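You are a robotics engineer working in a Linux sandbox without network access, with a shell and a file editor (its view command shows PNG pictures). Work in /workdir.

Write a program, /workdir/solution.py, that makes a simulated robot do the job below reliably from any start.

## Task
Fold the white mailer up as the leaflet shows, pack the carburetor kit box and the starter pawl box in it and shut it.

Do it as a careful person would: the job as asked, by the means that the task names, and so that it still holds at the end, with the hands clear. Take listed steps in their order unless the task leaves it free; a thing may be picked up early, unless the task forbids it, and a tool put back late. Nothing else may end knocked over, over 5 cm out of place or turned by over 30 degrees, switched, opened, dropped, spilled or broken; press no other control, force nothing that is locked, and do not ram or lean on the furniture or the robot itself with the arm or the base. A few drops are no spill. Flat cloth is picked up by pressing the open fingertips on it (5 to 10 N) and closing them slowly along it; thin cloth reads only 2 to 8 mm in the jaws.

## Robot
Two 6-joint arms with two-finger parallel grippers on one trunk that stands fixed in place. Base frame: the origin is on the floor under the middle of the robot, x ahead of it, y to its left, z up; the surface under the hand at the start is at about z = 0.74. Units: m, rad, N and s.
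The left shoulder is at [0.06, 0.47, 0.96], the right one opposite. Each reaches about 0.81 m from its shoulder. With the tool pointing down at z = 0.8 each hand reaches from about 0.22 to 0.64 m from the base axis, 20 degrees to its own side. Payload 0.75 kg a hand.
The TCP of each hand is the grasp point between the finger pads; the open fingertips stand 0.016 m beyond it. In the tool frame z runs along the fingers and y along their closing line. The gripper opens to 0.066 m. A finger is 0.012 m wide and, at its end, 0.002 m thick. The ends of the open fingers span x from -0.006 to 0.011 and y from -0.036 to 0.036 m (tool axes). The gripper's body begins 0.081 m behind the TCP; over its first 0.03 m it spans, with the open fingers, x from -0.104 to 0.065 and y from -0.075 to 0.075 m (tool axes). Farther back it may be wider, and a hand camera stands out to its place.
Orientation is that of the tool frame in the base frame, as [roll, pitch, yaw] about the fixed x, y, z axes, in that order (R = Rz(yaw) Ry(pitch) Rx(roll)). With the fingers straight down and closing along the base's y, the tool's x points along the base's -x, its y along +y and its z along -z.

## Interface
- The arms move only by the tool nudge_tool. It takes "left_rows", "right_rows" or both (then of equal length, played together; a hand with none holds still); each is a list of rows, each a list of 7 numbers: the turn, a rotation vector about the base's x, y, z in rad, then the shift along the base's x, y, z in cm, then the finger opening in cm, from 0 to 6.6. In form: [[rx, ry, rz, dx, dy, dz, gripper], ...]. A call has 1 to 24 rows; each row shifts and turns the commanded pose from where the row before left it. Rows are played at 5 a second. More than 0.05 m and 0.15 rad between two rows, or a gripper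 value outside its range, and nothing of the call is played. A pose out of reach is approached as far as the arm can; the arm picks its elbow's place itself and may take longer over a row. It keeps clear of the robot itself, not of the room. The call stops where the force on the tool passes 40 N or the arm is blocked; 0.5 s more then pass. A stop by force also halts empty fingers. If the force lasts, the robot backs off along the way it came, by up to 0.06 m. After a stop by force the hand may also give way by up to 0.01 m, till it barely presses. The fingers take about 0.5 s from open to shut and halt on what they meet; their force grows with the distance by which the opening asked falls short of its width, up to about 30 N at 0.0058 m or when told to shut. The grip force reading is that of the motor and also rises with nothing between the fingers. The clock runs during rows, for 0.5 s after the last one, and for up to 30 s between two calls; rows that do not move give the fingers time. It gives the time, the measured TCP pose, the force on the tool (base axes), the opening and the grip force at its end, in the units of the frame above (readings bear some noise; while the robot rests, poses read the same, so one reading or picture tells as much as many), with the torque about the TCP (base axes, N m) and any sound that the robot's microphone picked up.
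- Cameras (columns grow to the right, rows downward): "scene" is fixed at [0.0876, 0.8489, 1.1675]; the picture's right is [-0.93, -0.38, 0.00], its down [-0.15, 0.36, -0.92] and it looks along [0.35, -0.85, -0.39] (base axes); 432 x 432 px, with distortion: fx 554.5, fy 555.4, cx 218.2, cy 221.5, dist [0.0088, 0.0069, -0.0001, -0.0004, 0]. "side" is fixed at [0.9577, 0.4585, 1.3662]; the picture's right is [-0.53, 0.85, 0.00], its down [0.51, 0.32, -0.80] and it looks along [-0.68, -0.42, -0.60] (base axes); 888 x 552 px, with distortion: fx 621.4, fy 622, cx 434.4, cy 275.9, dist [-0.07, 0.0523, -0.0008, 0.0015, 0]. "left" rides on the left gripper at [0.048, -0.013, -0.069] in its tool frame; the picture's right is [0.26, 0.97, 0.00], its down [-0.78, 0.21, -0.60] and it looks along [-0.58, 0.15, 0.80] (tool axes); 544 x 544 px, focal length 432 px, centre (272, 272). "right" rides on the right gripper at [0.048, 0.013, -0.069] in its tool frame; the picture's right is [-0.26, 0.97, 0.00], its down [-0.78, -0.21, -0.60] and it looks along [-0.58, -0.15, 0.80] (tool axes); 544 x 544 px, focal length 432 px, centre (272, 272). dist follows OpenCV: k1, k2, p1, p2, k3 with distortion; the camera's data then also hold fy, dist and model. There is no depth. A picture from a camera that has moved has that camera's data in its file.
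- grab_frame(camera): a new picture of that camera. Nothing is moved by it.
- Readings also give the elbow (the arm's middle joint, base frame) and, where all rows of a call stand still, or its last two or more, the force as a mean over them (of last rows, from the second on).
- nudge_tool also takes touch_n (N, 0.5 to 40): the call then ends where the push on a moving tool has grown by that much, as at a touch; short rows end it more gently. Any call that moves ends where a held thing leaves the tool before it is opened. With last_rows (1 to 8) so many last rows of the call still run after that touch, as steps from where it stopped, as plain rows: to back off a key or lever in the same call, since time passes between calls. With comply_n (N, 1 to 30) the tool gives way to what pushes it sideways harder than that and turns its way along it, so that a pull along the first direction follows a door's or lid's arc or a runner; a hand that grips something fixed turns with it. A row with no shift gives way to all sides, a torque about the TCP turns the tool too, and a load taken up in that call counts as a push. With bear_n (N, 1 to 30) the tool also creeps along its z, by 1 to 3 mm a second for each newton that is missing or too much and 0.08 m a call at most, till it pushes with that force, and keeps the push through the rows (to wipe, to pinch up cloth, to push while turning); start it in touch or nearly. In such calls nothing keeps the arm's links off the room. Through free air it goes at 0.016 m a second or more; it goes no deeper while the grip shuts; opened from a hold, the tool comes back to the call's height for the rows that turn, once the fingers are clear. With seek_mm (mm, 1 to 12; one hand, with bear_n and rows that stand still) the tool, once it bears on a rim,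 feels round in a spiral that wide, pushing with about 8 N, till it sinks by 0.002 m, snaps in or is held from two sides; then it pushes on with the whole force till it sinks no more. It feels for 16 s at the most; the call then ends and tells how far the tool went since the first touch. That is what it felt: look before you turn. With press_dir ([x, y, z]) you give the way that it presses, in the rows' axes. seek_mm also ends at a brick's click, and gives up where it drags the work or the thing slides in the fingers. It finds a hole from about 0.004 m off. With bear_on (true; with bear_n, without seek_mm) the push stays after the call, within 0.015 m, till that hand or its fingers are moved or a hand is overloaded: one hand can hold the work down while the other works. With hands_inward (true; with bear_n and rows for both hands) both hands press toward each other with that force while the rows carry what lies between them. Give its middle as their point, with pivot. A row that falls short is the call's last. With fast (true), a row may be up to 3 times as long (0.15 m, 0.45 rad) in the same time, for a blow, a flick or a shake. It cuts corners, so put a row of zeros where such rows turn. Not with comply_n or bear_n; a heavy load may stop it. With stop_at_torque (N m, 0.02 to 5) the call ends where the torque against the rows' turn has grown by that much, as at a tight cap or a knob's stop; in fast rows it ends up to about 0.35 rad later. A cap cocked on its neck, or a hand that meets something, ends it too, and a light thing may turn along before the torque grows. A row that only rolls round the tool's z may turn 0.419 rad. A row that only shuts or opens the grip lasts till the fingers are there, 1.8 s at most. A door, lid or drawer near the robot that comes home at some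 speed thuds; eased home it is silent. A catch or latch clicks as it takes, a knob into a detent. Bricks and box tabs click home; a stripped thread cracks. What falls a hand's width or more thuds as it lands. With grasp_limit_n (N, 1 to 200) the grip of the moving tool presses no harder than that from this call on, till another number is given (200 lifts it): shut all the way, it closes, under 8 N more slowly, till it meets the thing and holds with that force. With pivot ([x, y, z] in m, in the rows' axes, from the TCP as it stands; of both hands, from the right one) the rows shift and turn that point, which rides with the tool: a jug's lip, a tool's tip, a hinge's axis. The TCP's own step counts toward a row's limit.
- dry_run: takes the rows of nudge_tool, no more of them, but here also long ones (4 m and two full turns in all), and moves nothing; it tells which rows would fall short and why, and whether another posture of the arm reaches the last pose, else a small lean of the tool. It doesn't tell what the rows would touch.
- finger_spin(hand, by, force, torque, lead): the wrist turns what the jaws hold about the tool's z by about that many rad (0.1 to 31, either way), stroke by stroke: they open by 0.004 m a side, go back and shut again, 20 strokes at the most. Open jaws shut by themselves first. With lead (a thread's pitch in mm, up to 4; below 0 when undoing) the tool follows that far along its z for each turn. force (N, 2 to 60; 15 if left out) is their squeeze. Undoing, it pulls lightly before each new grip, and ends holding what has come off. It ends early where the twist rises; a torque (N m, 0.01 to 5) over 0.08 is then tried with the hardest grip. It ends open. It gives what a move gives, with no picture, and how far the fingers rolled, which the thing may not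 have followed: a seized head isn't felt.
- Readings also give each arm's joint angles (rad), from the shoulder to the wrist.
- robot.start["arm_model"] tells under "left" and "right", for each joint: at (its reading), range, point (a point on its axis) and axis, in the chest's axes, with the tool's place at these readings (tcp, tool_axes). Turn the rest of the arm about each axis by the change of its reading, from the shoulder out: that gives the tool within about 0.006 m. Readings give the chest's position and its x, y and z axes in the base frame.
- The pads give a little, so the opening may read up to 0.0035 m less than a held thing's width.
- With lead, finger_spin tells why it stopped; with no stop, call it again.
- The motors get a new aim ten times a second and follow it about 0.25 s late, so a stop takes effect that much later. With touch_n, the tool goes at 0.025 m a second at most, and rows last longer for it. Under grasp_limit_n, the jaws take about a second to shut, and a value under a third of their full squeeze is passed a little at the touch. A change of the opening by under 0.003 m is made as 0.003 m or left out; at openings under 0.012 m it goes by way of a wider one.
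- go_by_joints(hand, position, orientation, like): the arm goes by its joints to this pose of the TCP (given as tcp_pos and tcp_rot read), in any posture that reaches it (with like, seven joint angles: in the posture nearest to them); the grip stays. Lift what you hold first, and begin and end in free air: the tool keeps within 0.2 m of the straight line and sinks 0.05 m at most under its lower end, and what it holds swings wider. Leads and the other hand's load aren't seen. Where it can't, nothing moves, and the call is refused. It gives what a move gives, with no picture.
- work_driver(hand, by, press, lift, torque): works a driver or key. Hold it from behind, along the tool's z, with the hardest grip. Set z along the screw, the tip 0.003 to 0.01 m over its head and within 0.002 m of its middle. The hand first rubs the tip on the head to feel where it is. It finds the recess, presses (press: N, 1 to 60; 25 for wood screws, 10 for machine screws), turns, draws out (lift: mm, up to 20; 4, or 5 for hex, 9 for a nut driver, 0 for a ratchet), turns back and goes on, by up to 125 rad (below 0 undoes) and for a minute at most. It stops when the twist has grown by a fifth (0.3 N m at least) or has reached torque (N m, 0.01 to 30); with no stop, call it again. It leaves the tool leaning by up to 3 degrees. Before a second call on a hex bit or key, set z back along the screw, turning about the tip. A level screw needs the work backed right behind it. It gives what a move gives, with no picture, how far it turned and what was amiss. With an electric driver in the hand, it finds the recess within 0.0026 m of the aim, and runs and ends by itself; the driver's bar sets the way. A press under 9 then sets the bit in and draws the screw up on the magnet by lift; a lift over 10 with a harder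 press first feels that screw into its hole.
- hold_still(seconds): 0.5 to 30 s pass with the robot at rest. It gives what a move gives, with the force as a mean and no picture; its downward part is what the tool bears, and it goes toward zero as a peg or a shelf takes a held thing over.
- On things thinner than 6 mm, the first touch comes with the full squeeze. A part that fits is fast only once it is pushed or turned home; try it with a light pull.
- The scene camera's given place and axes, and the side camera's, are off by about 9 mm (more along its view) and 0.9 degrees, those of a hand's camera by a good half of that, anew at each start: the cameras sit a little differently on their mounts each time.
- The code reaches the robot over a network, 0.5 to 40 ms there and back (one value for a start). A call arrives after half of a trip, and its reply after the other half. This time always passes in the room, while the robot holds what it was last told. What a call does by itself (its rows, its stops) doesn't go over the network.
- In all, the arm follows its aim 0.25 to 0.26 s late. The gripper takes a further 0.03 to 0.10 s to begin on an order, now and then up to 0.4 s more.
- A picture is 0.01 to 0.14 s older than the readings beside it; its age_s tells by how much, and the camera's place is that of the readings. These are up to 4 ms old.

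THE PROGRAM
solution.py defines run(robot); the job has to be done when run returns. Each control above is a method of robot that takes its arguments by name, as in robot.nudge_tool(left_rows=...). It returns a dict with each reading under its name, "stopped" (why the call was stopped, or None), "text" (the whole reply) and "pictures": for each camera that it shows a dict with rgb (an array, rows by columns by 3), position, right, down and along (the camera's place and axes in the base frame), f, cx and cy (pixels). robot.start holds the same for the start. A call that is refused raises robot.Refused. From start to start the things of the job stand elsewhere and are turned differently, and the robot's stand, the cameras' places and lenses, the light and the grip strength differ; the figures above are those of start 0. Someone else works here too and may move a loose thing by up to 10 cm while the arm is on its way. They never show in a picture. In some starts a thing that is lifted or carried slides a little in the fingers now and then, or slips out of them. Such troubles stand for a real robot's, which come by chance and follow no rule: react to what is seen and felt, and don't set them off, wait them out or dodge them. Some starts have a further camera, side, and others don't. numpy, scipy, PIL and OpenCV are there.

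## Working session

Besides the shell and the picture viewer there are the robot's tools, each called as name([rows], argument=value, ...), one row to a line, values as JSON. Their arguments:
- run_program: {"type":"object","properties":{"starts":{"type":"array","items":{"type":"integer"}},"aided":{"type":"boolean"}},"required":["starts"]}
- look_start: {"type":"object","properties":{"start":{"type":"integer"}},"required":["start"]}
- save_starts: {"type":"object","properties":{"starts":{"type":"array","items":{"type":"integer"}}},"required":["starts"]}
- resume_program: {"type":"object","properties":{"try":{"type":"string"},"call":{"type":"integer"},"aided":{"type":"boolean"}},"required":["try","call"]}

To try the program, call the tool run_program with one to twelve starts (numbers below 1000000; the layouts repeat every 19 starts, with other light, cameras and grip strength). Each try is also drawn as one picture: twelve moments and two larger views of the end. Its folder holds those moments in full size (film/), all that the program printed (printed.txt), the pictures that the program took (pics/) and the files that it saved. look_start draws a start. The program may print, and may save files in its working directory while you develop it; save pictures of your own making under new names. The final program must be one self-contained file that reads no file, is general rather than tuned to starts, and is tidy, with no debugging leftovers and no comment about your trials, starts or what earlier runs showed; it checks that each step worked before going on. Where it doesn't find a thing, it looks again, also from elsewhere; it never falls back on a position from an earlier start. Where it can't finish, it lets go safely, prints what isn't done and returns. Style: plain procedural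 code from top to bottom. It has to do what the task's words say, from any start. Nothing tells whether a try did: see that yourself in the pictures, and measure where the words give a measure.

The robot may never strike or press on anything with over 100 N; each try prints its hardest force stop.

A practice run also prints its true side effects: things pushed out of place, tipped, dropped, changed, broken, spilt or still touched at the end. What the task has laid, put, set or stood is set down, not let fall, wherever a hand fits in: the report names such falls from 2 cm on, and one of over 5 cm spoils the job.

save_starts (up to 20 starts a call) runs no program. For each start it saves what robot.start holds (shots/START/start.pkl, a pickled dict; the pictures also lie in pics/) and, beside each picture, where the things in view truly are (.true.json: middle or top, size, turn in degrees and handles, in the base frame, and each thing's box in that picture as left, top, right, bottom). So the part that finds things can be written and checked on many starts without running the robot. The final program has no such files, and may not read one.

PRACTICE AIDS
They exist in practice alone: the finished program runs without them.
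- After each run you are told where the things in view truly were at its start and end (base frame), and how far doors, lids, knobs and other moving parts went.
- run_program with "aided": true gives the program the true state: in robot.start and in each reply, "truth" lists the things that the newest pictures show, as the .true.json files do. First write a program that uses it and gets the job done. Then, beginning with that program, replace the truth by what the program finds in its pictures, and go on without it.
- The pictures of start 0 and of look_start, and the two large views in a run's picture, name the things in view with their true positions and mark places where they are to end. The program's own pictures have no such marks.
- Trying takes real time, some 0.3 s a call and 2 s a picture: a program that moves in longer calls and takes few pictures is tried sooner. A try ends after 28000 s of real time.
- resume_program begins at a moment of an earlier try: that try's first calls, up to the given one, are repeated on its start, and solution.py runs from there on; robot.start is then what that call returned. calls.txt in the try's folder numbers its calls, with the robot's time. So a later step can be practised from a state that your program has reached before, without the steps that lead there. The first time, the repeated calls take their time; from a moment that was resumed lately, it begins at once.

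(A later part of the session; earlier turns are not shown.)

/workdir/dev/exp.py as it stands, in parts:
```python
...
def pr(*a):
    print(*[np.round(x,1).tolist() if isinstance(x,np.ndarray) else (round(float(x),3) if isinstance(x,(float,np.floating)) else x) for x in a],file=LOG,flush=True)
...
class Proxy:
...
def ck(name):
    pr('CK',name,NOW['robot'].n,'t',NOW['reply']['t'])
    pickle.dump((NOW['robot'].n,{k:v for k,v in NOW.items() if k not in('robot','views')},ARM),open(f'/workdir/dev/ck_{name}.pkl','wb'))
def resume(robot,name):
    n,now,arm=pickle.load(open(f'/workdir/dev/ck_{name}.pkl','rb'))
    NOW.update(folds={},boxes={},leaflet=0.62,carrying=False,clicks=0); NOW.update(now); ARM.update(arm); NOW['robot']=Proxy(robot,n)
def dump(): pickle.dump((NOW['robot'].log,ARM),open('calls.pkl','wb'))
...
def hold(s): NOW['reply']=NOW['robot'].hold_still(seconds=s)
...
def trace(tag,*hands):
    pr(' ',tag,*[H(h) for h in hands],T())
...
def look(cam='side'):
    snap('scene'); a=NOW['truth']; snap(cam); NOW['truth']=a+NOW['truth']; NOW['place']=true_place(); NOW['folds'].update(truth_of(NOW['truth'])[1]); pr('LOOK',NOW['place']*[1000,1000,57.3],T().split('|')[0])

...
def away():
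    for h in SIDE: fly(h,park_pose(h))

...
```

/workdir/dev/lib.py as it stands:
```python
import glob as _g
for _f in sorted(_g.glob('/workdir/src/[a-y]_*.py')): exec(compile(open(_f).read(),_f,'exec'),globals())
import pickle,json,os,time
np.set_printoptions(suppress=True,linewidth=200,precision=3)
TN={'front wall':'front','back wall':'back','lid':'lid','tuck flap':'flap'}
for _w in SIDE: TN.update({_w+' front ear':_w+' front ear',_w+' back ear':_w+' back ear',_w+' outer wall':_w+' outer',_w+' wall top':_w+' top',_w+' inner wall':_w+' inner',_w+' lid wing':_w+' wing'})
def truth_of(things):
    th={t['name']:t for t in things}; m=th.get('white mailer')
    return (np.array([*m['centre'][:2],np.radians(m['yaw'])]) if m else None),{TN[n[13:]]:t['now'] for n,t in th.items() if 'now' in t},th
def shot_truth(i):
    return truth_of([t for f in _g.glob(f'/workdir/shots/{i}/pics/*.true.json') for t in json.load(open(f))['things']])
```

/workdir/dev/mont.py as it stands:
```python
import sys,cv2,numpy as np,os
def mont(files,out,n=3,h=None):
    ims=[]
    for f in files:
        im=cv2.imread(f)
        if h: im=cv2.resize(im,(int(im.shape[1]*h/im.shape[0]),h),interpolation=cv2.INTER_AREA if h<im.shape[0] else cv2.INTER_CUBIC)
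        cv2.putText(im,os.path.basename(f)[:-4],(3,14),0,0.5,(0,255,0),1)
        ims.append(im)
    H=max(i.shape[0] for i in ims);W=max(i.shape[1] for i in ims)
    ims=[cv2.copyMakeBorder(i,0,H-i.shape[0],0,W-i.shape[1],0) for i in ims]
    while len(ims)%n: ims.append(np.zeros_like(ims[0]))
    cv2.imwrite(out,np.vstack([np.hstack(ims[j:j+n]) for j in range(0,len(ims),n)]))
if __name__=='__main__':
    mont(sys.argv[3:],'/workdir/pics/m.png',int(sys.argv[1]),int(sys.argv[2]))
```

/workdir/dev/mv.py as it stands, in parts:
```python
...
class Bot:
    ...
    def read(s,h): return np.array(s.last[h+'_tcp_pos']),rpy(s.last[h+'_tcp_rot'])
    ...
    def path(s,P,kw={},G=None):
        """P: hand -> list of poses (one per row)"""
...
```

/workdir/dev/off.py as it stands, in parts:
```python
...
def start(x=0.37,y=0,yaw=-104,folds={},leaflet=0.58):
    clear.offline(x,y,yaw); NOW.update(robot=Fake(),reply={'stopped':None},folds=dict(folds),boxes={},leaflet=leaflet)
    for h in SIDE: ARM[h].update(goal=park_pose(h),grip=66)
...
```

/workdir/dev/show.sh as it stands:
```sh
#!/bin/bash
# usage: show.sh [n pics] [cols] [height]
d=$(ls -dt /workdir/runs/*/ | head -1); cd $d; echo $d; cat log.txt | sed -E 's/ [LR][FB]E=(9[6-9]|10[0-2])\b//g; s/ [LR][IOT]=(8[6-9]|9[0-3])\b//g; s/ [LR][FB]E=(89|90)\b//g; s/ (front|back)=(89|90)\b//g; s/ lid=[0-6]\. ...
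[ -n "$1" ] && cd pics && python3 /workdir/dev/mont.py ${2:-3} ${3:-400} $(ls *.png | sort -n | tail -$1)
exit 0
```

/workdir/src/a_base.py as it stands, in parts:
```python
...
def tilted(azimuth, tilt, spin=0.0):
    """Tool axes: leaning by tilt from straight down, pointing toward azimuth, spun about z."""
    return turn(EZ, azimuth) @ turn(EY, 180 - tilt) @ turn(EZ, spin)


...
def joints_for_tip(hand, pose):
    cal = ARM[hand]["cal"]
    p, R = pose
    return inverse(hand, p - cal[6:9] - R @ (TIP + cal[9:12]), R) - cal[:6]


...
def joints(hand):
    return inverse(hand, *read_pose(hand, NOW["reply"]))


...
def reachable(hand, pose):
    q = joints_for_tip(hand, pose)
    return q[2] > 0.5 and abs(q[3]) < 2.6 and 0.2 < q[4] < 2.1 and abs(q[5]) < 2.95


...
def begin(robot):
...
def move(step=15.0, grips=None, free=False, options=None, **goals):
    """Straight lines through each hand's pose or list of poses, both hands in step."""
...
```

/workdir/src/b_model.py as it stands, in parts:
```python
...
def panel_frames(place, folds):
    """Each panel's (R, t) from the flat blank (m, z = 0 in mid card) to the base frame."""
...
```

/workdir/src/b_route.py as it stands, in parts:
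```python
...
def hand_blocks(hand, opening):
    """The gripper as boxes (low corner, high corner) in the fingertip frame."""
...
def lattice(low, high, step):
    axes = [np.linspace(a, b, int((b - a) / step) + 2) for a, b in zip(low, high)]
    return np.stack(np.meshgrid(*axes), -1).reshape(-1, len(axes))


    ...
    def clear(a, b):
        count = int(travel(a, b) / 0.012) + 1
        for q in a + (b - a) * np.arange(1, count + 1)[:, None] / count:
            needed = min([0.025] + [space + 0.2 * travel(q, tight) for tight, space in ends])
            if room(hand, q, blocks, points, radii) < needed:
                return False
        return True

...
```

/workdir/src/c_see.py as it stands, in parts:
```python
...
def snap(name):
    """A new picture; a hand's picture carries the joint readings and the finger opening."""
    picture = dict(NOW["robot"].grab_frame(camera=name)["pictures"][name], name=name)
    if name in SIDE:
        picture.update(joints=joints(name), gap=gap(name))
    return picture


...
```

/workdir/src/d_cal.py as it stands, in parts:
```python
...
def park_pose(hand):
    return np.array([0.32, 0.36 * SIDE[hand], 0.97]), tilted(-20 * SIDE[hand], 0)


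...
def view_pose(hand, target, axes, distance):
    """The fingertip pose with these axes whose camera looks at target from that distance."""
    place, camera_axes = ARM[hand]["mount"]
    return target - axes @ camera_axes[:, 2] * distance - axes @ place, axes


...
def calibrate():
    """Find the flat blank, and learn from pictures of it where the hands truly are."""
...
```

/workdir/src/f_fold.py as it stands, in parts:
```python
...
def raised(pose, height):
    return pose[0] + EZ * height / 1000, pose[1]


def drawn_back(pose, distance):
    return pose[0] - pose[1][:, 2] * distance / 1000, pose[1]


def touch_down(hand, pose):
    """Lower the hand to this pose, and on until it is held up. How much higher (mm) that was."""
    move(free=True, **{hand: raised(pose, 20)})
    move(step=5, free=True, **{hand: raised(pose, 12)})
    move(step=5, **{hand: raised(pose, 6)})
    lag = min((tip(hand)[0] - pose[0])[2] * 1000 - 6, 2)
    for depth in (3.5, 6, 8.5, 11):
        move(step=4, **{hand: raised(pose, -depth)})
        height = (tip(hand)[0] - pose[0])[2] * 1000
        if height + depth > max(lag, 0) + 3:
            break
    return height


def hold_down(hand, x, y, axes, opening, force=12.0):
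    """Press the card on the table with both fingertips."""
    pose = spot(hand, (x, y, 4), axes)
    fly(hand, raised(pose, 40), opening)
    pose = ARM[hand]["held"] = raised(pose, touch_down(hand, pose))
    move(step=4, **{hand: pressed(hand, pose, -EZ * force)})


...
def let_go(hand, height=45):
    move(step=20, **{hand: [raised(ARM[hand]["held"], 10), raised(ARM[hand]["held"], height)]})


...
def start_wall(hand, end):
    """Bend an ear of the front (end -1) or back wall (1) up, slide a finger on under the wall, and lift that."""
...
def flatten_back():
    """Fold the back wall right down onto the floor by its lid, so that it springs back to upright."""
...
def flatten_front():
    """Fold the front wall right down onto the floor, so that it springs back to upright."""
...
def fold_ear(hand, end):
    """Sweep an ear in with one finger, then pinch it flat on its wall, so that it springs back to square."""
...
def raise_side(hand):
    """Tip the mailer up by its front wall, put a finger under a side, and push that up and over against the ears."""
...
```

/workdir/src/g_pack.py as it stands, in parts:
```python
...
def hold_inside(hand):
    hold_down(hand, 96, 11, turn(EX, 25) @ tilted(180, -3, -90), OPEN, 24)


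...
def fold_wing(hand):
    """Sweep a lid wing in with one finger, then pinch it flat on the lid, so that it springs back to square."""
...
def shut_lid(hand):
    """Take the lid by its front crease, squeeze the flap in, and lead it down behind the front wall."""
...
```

resume_program(try="048_start15", call=423, aided=true)

```text
start 15: the program crashed; ended at 790 s after 3 calls; force stops 0; side effects: none; picture: runs/049_start15/film.png
truly, at the start (base frame, m): white mailer middle [0.347, -0.027, 0.741], turned -86.0 degrees; carburetor kit box middle [0.329, 0.338, 0.749], turned 42.0 degrees; white mailer inside top [0.351, -0.026, 0.743], turned -86.0 degrees; starter pawl box middle [0.292, -0.367, 0.75], turned -39.0 degrees; white mailer right wall top middle [0.358, -0.187, 0.741], turned to -0.0 degrees (shut 90.0, open 0.0); white mailer right outer wall middle [0.356, -0.149, 0.741], turned to -0.0 degrees (shut 90.0, open 0.0); white mailer right inner wall middle [0.361, -0.224, 0.741], turned to -0.0 degrees (shut 90.0, open 0.0); white mailer right back ear middle [0.439, -0.128, 0.741], turned to 0.0 degrees (shut 90.0, open 0.0); white mailer right front ear middle [0.27, -0.14, 0.741], turned to -0.0 degrees (shut 90.0, open 0.0); white mailer right lid wing middle [0.523, -0.117, 0.741], turned to 0.0 degrees (shut 90.0, open 0.0); white mailer left wall top middle [0.335, 0.134, 0.741], turned to -0.0 degrees (shut 90.0, open 0.0); white mailer left inner wall middle [0.333, 0.171, 0.741], turned to -0.0 degrees (shut 90.0, open 0.0); white mailer left outer wall middle [0.338, 0.096, 0.741], turned to -0.0 degrees (shut 90.0, open 0.0); white mailer back wall middle [0.433, -0.02, 0.741], turned to -0.0 degrees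 (shut 90.0, open 0.0); white mailer left front ear middle [0.255, 0.075, 0.741], turned to -0.0 degrees (shut 90.0, open 0.0); white mailer front wall middle [0.261, -0.033, 0.741], turned to 0.0 degrees (shut 90.0, open 0.0)
truly, at the end (base frame, m): carburetor kit box middle [0.383, 0.022, 0.752], turned 176.0 degrees; white mailer right lid wing middle [0.392, -0.082, 0.858], turned to 99.1 degrees (shut 90.0, open 0.0); white mailer right wall top middle [0.366, -0.092, 0.81], turned to 92.4 degrees (shut 90.0, open 0.0); white mailer right outer wall middle [0.365, -0.095, 0.776], turned to 89.6 degrees (shut 90.0, open 0.0); white mailer right inner wall middle [0.366, -0.088, 0.777], turned to 87.0 degrees (shut 90.0, open 0.0); white mailer lid middle [0.424, -0.012, 0.86], turned to 3.7 degrees (shut 90.0, open 0.0); white mailer tuck flap middle [0.391, -0.009, 0.914], turned to 80.3 degrees (shut 90.0, open 0.0); white mailer back wall middle [0.427, -0.013, 0.776], turned to 89.2 degrees (shut 90.0, open 0.0); white mailer front wall middle [0.323, -0.002, 0.776], turned to 89.5 degrees (shut 90.0, open 0.0); white mailer left wall top middle [0.384, 0.078, 0.81], turned to 93.1 degrees (shut 90.0, open 0.0); white mailer left lid wing middle [0.435, 0.089, 0.86], turned to 0.1 degrees (shut 90.0, open 0.0); white mailer left inner wall middle [0.384, 0.074, 0.777], turned to 86.3 degrees (shut 90.0, open 0.0); white mailer left outer wall middle [0.384, 0.081, 0.776], turned to 89.6 degrees (shut 90.0, open 0.0); leaflet middle [0.779, -0.001, 0.873], turned -88.0 degrees
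truly, parts that move: white mailer right wall top turns from 90 (shut) to 0 (open) degrees: -0 at the start, -0 to 92.7 on the way, 92.4 at the end; white mailer right outer wall turns from 90 (shut) to 0 (open) degrees: -0 at the start, -0 to 89.6 on the way, 89.6 at the end; white mailer right inner wall turns from 90 (shut) to 0 (open) degrees: -0 at the start, -0 to 87 on the way, 87 at the end; white mailer right back ear turns from 90 (shut) to 0 (open) degrees: 0 at the start, 0 to 0 on the way, 0 at the end; white mailer right front ear turns from 90 (shut) to 0 (open) degrees: -0 at the start, -0 to -0 on the way, -0 at the end; white mailer right lid wing turns from 90 (shut) to 0 (open) degrees: 0 at the start, -18.7 to 172 on the way, 99.1 at the end; white mailer left wall top turns from 90 (shut) to 0 (open) degrees: -0 at the start, -0 to 93.4 on the way, 93.1 at the end; white mailer left inner wall turns from 90 (shut) to 0 (open) degrees: -0 at the start, -0 to 86.3 on the way, 86.3 at the end
Traceback (most recent call last):
  File "solution.py", line 7, in run
    hold_inside('right'); trace('hold','right'); fold_wing('left')
    ~~~~~~~~~~~^^^^^^^^^
  File "/workdir/src/g_pack.py", line 43, in hold_inside
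    hold_down(hand, 96, 11, turn(EX, 25) @ tilted(180, -3, -90), OPEN, 24)
    ~~~~~~~~~^^^^^^^^^^^^^^^^^^^^^^^^^^^^^^^^^^^^^^^^^^^^^^^^^^^^^^^^^^^^^
  File "/workdir/src/f_fold.py", line 41, in hold_down
    fly(hand, raised(pose, 40), opening)
    ~~~^^^^^^^^^^^^^^^^^^^^^^^^^^^^^^^^^
  File "/workdir/src/b_route.py", line 109, in fly
    way = route(hand, joints_for_tip(hand, ARM[hand]["goal"]), joints_for_tip(hand, pose),
  File "/workdir/src/b_route.py", line 103, in route
    raise Stuck("no clear way for the %s hand" % hand)
lib.Stuck: no clear way for the right hand
```

```bash
cd /workdir; dev/show.sh 6 2 330
```

```text
/workdir/runs/049_start15/
```

```bash
cd /workdir; python3 - <<'E'
s=open('src/f_fold.py').read()
s=s.replace('''def touch_down(hand, pose):
    """Lower the hand to this pose, and on until it is held up. How much higher (mm) that was."""
    move(free=True, **{hand: raised(pose, 20)})
    move(step=5, free=True, **{hand: raised(pose, 12)})
''','''def lifted(pose, height):
    """Off a pressed place: straight up at first, then along a steep tool's own axis."""
    return drawn_back(raised(pose, 6), height - 6) if pose[1][2, 2] < -0.86 else raised(pose, height)


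def touch_down(hand, pose):
    """Lower the hand to this pose, and on until it is held up. How much higher (mm) that was."""
    move(free=True, **{hand: lifted(pose, 20)})
    move(step=5, free=True, **{hand: lifted(pose, 12)})
''')
s=s.replace("""def hold_down(hand, x, y, axes, opening, force=12.0):""","""def hold_down(hand, x, y, axes, opening, force=12.0, height=40):""")
s=s.replace("""    fly(hand, raised(pose, 40), opening)
    pose = ARM[hand]["held"]""","""    fly(hand, lifted(pose, height), opening)
    pose = ARM[hand]["held"]""")
s=s.replace("""[raised(ARM[hand]["held"], 10), raised(ARM[hand]["held"], height)]""","""[lifted(ARM[hand]["held"], 8), lifted(ARM[hand]["held"], height)]""")
s=s.replace("tilted(180, -3, -90), OPEN, 24)","tilted(180, -3, -90), OPEN, 24, 90)")
open('src/f_fold.py','w').write(s)
s=open('src/g_pack.py').read()
s=s.replace("tilted(180, -3, -90), OPEN, 24)","tilted(180, -3, -90), OPEN, 24, 100)")
open('src/g_pack.py','w').write(s)
E
cat > solution.py <<'E'
import sys
sys.path.insert(0,'/workdir/dev')
from exp import *
def run(robot):
    resume(robot,'s11')
    let_go('left',100); fly('left',park_pose('left'))
    hold_inside('right'); trace('hold','right'); fold_wing('left')
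    let_go('right',100); away(); look(); ck('s12')
    shut_lid('right'); away(); look(); hold(10); look(); ck('s13')
E
```

```text
(no output)
```

resume_program(try="048_start15", call=423, aided=true)

```text
start 15: the program crashed; ended at 886 s after 52 calls; force stops 0; side effects: none; picture: runs/050_start15/film.png
truly, at the start (base frame, m): white mailer middle [0.347, -0.027, 0.741], turned -86.0 degrees; carburetor kit box middle [0.329, 0.338, 0.749], turned 42.0 degrees; white mailer inside top [0.351, -0.026, 0.743], turned -86.0 degrees; starter pawl box middle [0.292, -0.367, 0.75], turned -39.0 degrees; white mailer right wall top middle [0.358, -0.187, 0.741], turned to -0.0 degrees (shut 90.0, open 0.0); white mailer right outer wall middle [0.356, -0.149, 0.741], turned to -0.0 degrees (shut 90.0, open 0.0); white mailer right inner wall middle [0.361, -0.224, 0.741], turned to -0.0 degrees (shut 90.0, open 0.0); white mailer right back ear middle [0.439, -0.128, 0.741], turned to 0.0 degrees (shut 90.0, open 0.0); white mailer right front ear middle [0.27, -0.14, 0.741], turned to -0.0 degrees (shut 90.0, open 0.0); white mailer right lid wing middle [0.523, -0.117, 0.741], turned to 0.0 degrees (shut 90.0, open 0.0); white mailer left wall top middle [0.335, 0.134, 0.741], turned to -0.0 degrees (shut 90.0, open 0.0); white mailer left inner wall middle [0.333, 0.171, 0.741], turned to -0.0 degrees (shut 90.0, open 0.0); white mailer left outer wall middle [0.338, 0.096, 0.741], turned to -0.0 degrees (shut 90.0, open 0.0); white mailer back wall middle [0.433, -0.02, 0.741], turned to -0.0 degrees (shut 90.0, open 0.0); white mailer left front ear middle [0.255, 0.075, 0.741], turned to -0.0 degrees (shut 90.0, open 0.0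); white mailer front wall middle [0.261, -0.033, 0.741], turned to 0.0 degrees (shut 90.0, open 0.0)
truly, at the end (base frame, m): carburetor kit box middle [0.372, 0.035, 0.752], turned 177.0 degrees; white mailer left wall top middle [0.37, 0.088, 0.81], turned to 92.8 degrees (shut 90.0, open 0.0); white mailer right wall top middle [0.357, -0.082, 0.81], turned to 92.1 degrees (shut 90.0, open 0.0); white mailer left outer wall middle [0.37, 0.091, 0.776], turned to 89.6 degrees (shut 90.0, open 0.0); white mailer right outer wall middle [0.357, -0.085, 0.776], turned to 89.6 degrees (shut 90.0, open 0.0); white mailer left inner wall middle [0.369, 0.084, 0.777], turned to 86.6 degrees (shut 90.0, open 0.0); white mailer right inner wall middle [0.357, -0.078, 0.777], turned to 87.3 degrees (shut 90.0, open 0.0); white mailer left lid wing middle [0.371, 0.076, 0.783], turned to 99.2 degrees (shut 90.0, open 0.0); white mailer lid middle [0.364, 0.003, 0.808], turned to 91.4 degrees (shut 90.0, open 0.0); white mailer front wall middle [0.312, 0.007, 0.776], turned to 89.3 degrees (shut 90.0, open 0.0); yellow towel middle [0.474, -0.665, 0.763], its own corners [[0.461, -0.653, 0.743], [0.436, -0.766, 0.772], [0.4, -0.726, 0.756], [0.578, -0.612, 0.745]], 23% lying open; white mailer back wall middle [0.414, -0.001, 0.776], turned to 91.1 degrees (shut 90.0, open 0.0)
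truly, parts that move: white mailer right wall top turns from 90 (shut) to 0 (open) degrees: -0 at the start, -0 to 92.4 on the way, 92.1 at the end; white mailer right outer wall turns from 90 (shut) to 0 (open) degrees: -0 at the start, -0 to 89.6 on the way, 89.6 at the end; white mailer right inner wall turns from 90 (shut) to 0 (open) degrees: -0 at the start, -0 to 87.3 on the way, 87.3 at the end; white mailer right back ear turns from 90 (shut) to 0 (open) degrees: 0 at the start, 0 to 0 on the way, 0 at the end; white mailer right front ear turns from 90 (shut) to 0 (open) degrees: -0 at the start, -0 to -0 on the way, -0 at the end; white mailer right lid wing turns from 90 (shut) to 0 (open) degrees: 0 at the start, 0 to 99.1 on the way, 98.9 at the end; white mailer left wall top turns from 90 (shut) to 0 (open) degrees: -0 at the start, -0 to 93.1 on the way, 92.8 at the end; white mailer left inner wall turns from 90 (shut) to 0 (open) degrees: -0 at the start, -0 to 86.6 on the way, 86.6 at the end
Traceback (most recent call last):
  File "solution.py", line 9, in run
    shut_lid('right'); away(); look(); hold(10); look(); ck('s13')
                                                 ~~~~^^
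  File "/workdir/dev/exp.py", line 70, in look
    snap('scene'); a=NOW['truth']; snap(cam); NOW['truth']=a+NOW['truth']; NOW['place']=true_place(); NOW['folds'].update(truth_of(NOW['truth'])[1]); pr('LOOK',NOW['place']*[1000,1000,57.3],T().split('|')[0])
                                                                                        ~~~~~~~~~~^^
  File "/workdir/dev/exp.py", line 29, in true_place
    pl=truth_of(NOW['truth'])[0]; return pl+NOW['toff']
                                         ~~^~~~~~~~~~~~
TypeError: unsupported operand type(s) for +: 'NoneType' and 'float'
```

```bash
cd /workdir; dev/show.sh 6 2 330
```

```text
/workdir/runs/050_start15/
  hold r:(95,11,5.1) e(-19,11,19) F[-6,3,17] RW=99 flap=80
  25 l:(-120,50,122.6) e(-1,3,3) F[1,8,-5] LW=21 RW=99 back=91 lid=10 flap=80
  49 l:(-116,44,121.3) e(-5,6,3) F[0,6,-4] LW=41 RW=99 back=91 lid=10 flap=80
  62 l:(-91,34,119.6) e(-2,3,2) F[-4,-4,4] LW=85 lid=9 RW=99 flap=80 back=91
  56 l:(-74,32,119.5) e(-2,2,1) F[-3,-5,3] LW=109 lid=7 flap=80 RW=99 back=91
  42 l:(-56,34,121.0) e(-1,1,1) F[-4,-5,4] LW=132 flap=80 RW=99
  25 l:(-46,40,119.9) e(-0,0,0) F[-3,-6,2] LW=153 flap=80 RW=99
  pinch l:(-45,50,121.0) e(-4,2,-1) F[-7,-6,2] LW=172 flap=80 RW=99
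  out l:(-151,28,138.5) e(-1,-0,2) F[2,5,-5] LW=99 RW=99 flap=80
LOOK [370.8, -0.2, -94.2] RW=99 LW=99 flap=80 
CK s12 453 t 844.2
  33 r:(25,35,157.8) e(-1,0,6) F[-5,8,0] flap=101 lid=8 RW=99 LW=99 |d -1 -1 1 0 t0
  27 r:(24,28,155.6) e(-4,-1,15) F[-3,4,5] flap=115 lid=12 RW=99 LW=99 |d -1 -1 1 0 t0
  26 r:(24,9,147.0) e(-5,-2,16) F[-1,2,7] flap=115 lid=25 RW=99 LW=99 |d -1 -1 1 0 t0
  26 r:(26,-3,134.7) e(-5,-3,12) F[-5,4,2] flap=115 lid=38 RW=99 LW=99 back=91 |d 1 5 1 1 t0
   JOINTS right ['push:105'] [1.9, 1.1, 0.2, -1.9] [1.9, 1.3, 0.4, -1.6]
  26 r:(27,-14,121.2) e(-2,-1,8) F[-5,4,-1] flap=115 lid=50 RW=99 LW=99 back=91 |d 1 7 1 1 t0
   JOINTS right ['push:105'] [2.0, 1.6, 0.1, -2.9] [2.0, 2.9, 0.1, 2.7]
REACH right hand out of reach, approached as f
  26 r:(30,-22,107.0) e(0,0,0) F[0,-1,4] flap=111 lid=62 RW=99 LW=99 back=91 |d 3 7 1 2 t0
   JOINTS right ['push:105'] [2.0, -3.0, 0.1, 2.0] [2.1, 2.9, 0.3, 2.7]
REACH right hand out of reach, approached as f
  26 r:(29,-22,105.8) e(0,0,0) F[0,0,3] flap=111 lid=63 RW=99 LW=99 back=91 |d 3 7 1 2 t0
   JOINTS right ['push:105'] [2.0, -3.0, 0.1, 1.8] [2.0, 3.0, 0.2, 3.0]
REACH right hand out of reach, approached as f
  45 r:(28,-30,102.3) e(0,0,0) F[3,-2,3] flap=108 lid=60 RW=99 LW=99 back=91 |d 2 1 1 3 t0
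   JOINTS right ['push:105'] [2.0, 1.4, 0.1, -2.9] [2.0, 2.3, 0.1, -1.9]
  66 r:(14,-60,86.0) e(-8,2,9) F[5,-1,4] flap=102 lid=74 RW=99 LW=99 back=91 |d -4 -16 1 0 t0
   JOINTS right ['push:105'] [1.9, 1.2, 0.1, -1.7] [2.0, 1.2, 0.3, -1.6]
  66 r:(15,-67,77.3) e(-9,-3,8) F[3,-3,5] flap=91 lid=88 RW=99 back=91 LW=99 |d -4 -16 1 0 t0
  66 r:(18,-66,71.6) e(-14,2,18) F[-1,0,12] flap=88 lid=92 RW=99 back=91 LW=99 |d -4 -16 1 0 t0
  out r:(13,-62,160.9) e(-7,-1,5) F[0,0,-4] lid=91 flap=88 RW=99 LW=99 back=91 |d -4 -16 1 0 t0
LOOK [354.8, 4.8, -94.2] LW=99 RW=99 lid=91 flap=88 back=91 
```

```bash
cd /workdir; dev/show.sh 6 2 330 >/dev/null
```

```text
(no output)
```

View /workdir/pics/m.png

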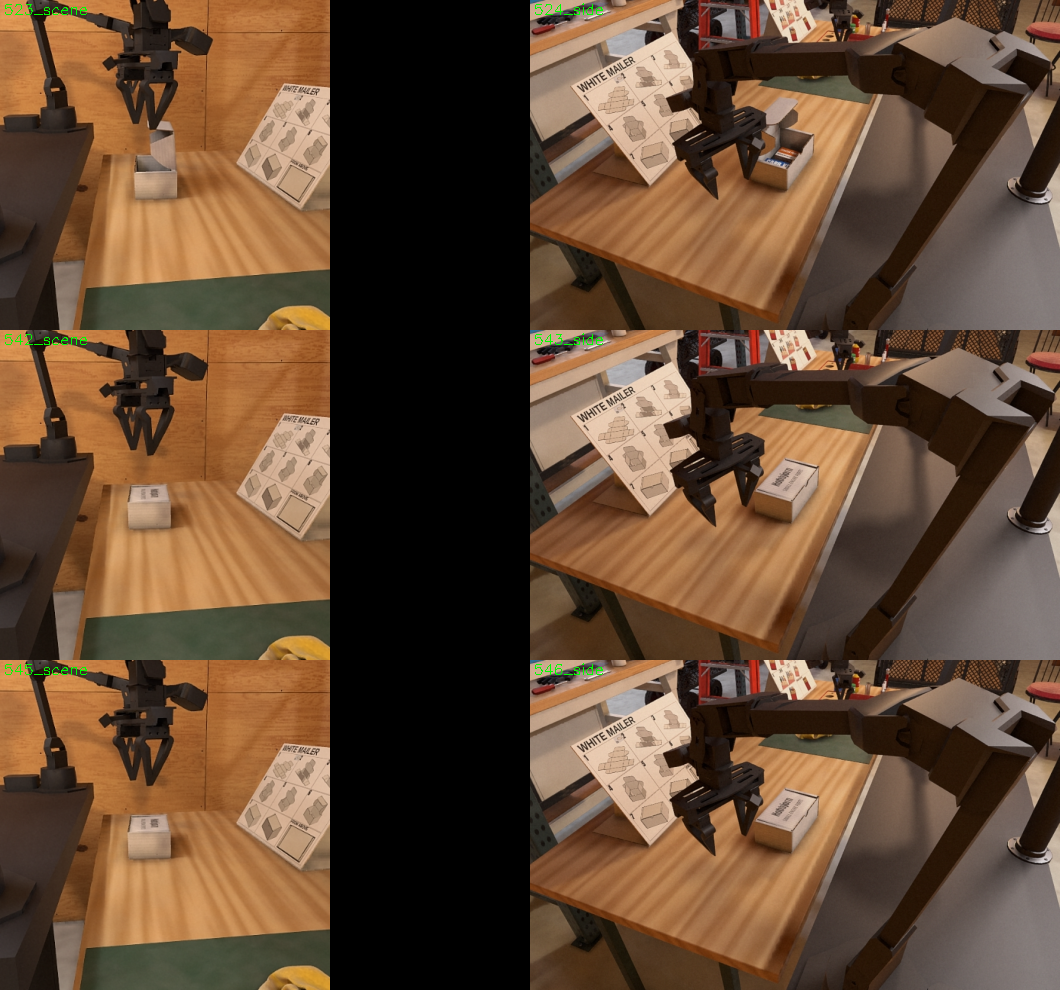

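```bash
cd /workdir; cp -r src bak/src_050; cat > dev/d3.py <<'E'
from off import *
import cv2
img=np.full((900,1300,3),255,np.uint8)
def px(p): return np.c_[650-p[:,1]*1000,800-p[:,0]*1000].astype(np.int32)
low=[]
def rec(paths,grips=None,free=False,**o):
    for h,p in paths.items():
        if grips and h in grips: ARM[h]['grip']=float(np.broadcast_to(grips[h],len(p))[-1])
        for P,R in p:
            pts=np.vstack([P+lattice(*b,0.012)@R.T for b in hand_blocks(h,ARM[h]['grip'])]); low.append((TAG[0],pts[pts[:,2]<0.74+0.030]))
        ARM[h]['goal']=p[-1]; ARM[h]['aim']=joints_for_tip(h,p[-1])
    return True
exp._play=rec
def fl(h,pose,o=None):
    ARM[h]['goal']=pose
    if o is not None: ARM[h]['grip']=o
    if not reachable(h,pose): print('UNREACH',TAG,h,joints_for_tip(h,pose))
lib.fly=fl
TAG=['']
def blank(col):
    for n,(R,t) in panel_frames(NOW['place'],NOW['folds']).items():
        cv2.polylines(img,[px(t+np.c_[np.array(PANELS[n][3])/1000,np.zeros(len(PANELS[n][3]))]@R.T)],True,col,1)
start(0.34,0,-90); NOW['clicks']=0; blank((0,0,0)); TAG[0]='sw1'; lib.start_wall('right',1)
start(0.37,0,-105,{'back':45}); blank((0,0,255)); TAG[0]='fb'; lib.flatten_back(); NOW['folds']['back']=80; TAG[0]='sw2'; lib.start_wall('left',-1); TAG[0]='ff'; NOW['folds']['front']=45; lib.flatten_front()
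start(0.36,0,-90,{'back':80,'front':77,'lid':5}); NOW['clicks']=0;blank((255,0,0)); TAG[0]='ears'
for h in SIDE:
    for e in(1,-1): lib.fold_ear(h,e)
    ARM[h]['goal']=park_pose(h)
TAG[0]='side'
for h in SIDE: lib.raise_side(h); ARM[h]['goal']=park_pose(h); ARM[OTHER[h]]['goal']=park_pose(OTHER[h])
C={'sw1':(0,160,0),'fb':(0,0,255),'sw2':(200,200,0),'ff':(255,0,255),'ears':(255,0,0),'side':(0,140,255)}
for t,p in low:
    for u in px(p): img[u[1],u[0]]=C[t]
for x in np.arange(0.1,0.8,0.1): cv2.line(img,(0,int(800-x*1000)),(1300,int(800-x*1000)),(200,200,200)); cv2.putText(img,f'{x:.1f}',(2,int(800-x*1000)),0,.5,(0,0,0))
for y in np.arange(-0.6,0.61,0.1): cv2.line(img,(int(650-y*1000),0),(int(650-y*1000),900),(200,200,200)); cv2.putText(img,f'{y:.1f}',(int(650-y*1000),70),0,.5,(0,0,0))
cv2.imwrite('/workdir/pics/m.png',img[50:700,100:1200])
E
python3 dev/d3.py | grep -v TIGHT | sort | uniq -c | head -20
```

```text
(no output)
```

View /workdir/pics/m.png

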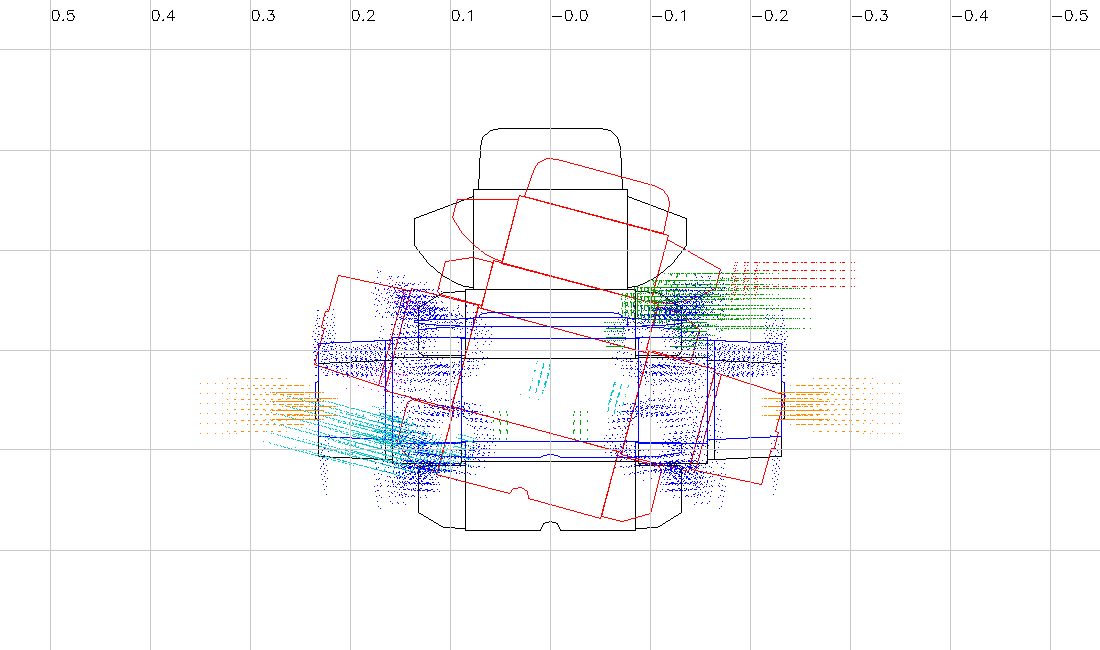

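```bash
cd /workdir; df -h . | tail -1; du -sh runs; cat >> dev/exp.py <<'E'
# recording of pictures for offline vision work
REC=[]
_snap=lib.snap
def rec_snap(name):
    p=_snap(name); REC.append(dict({k:v for k,v in p.items() if k!='rgb'},png=cv2.imencode('.png',p['rgb'])[1].tobytes(),truth=NOW.get('truth'),tag=NOW.get('tag'),
        hands={h:(joints(h),gap(h)) for h in SIDE},t=NOW['reply']['t'])); return p
lib.snap=snap=rec_snap
def save_rec(**k): pickle.dump(dict(pics=REC,arm=ARM,now={a:b for a,b in NOW.items() if a not in('robot','views','reply')},**k),open('rec.pkl','wb'))
def load_rec(run):
    d=pickle.load(open(_g.glob(f'/workdir/runs/{run}*/rec.pkl')[0],'rb'))
    for p in d['pics']: p['rgb']=cv2.imdecode(np.frombuffer(p.pop('png'),np.uint8),1)
    ARM.update(d['arm']); NOW.clear(); NOW.update(d['now']); return d
import glob as _g
E
cat > solution.py <<'E'
import sys,time
sys.path.insert(0,'/workdir/dev')
from exp import *
def run(robot):
    t0=time.time(); NOW['tag']='cal'
    begin(Proxy(robot))
    try:
        e=calibrate(); pr('cal',len(e),e,'cpu',time.process_time(),'real',time.time()-t0)
        for h in SIDE: pr(h,ARM[h]['cal']*1000)
        t=truth_of(robot.start['truth'])[0]; NOW['toff']=NOW['place']-t; pr('toff',NOW['toff']*[1000,1000,57.3])
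        NOW['tag']='survey'
        for h,s in SIDE.items():
            for x,y in ((0.38,0.12),(0.38,0.33)):
                pose=view_pose(h,np.array([x,y*s,TABLE]),tilted(0,36,180),0.38) if 0 else view_pose(h,np.array([x,y*s,TABLE]),tilted(-30*s,25),0.38)
                fly(h,pose); snap(h)
            fly(h,park_pose(h))
    finally: save_rec(start=robot.start['truth'])
E
```

```text
/dev/vda        252G  2.0G   80G   3% /
511M	runs
```

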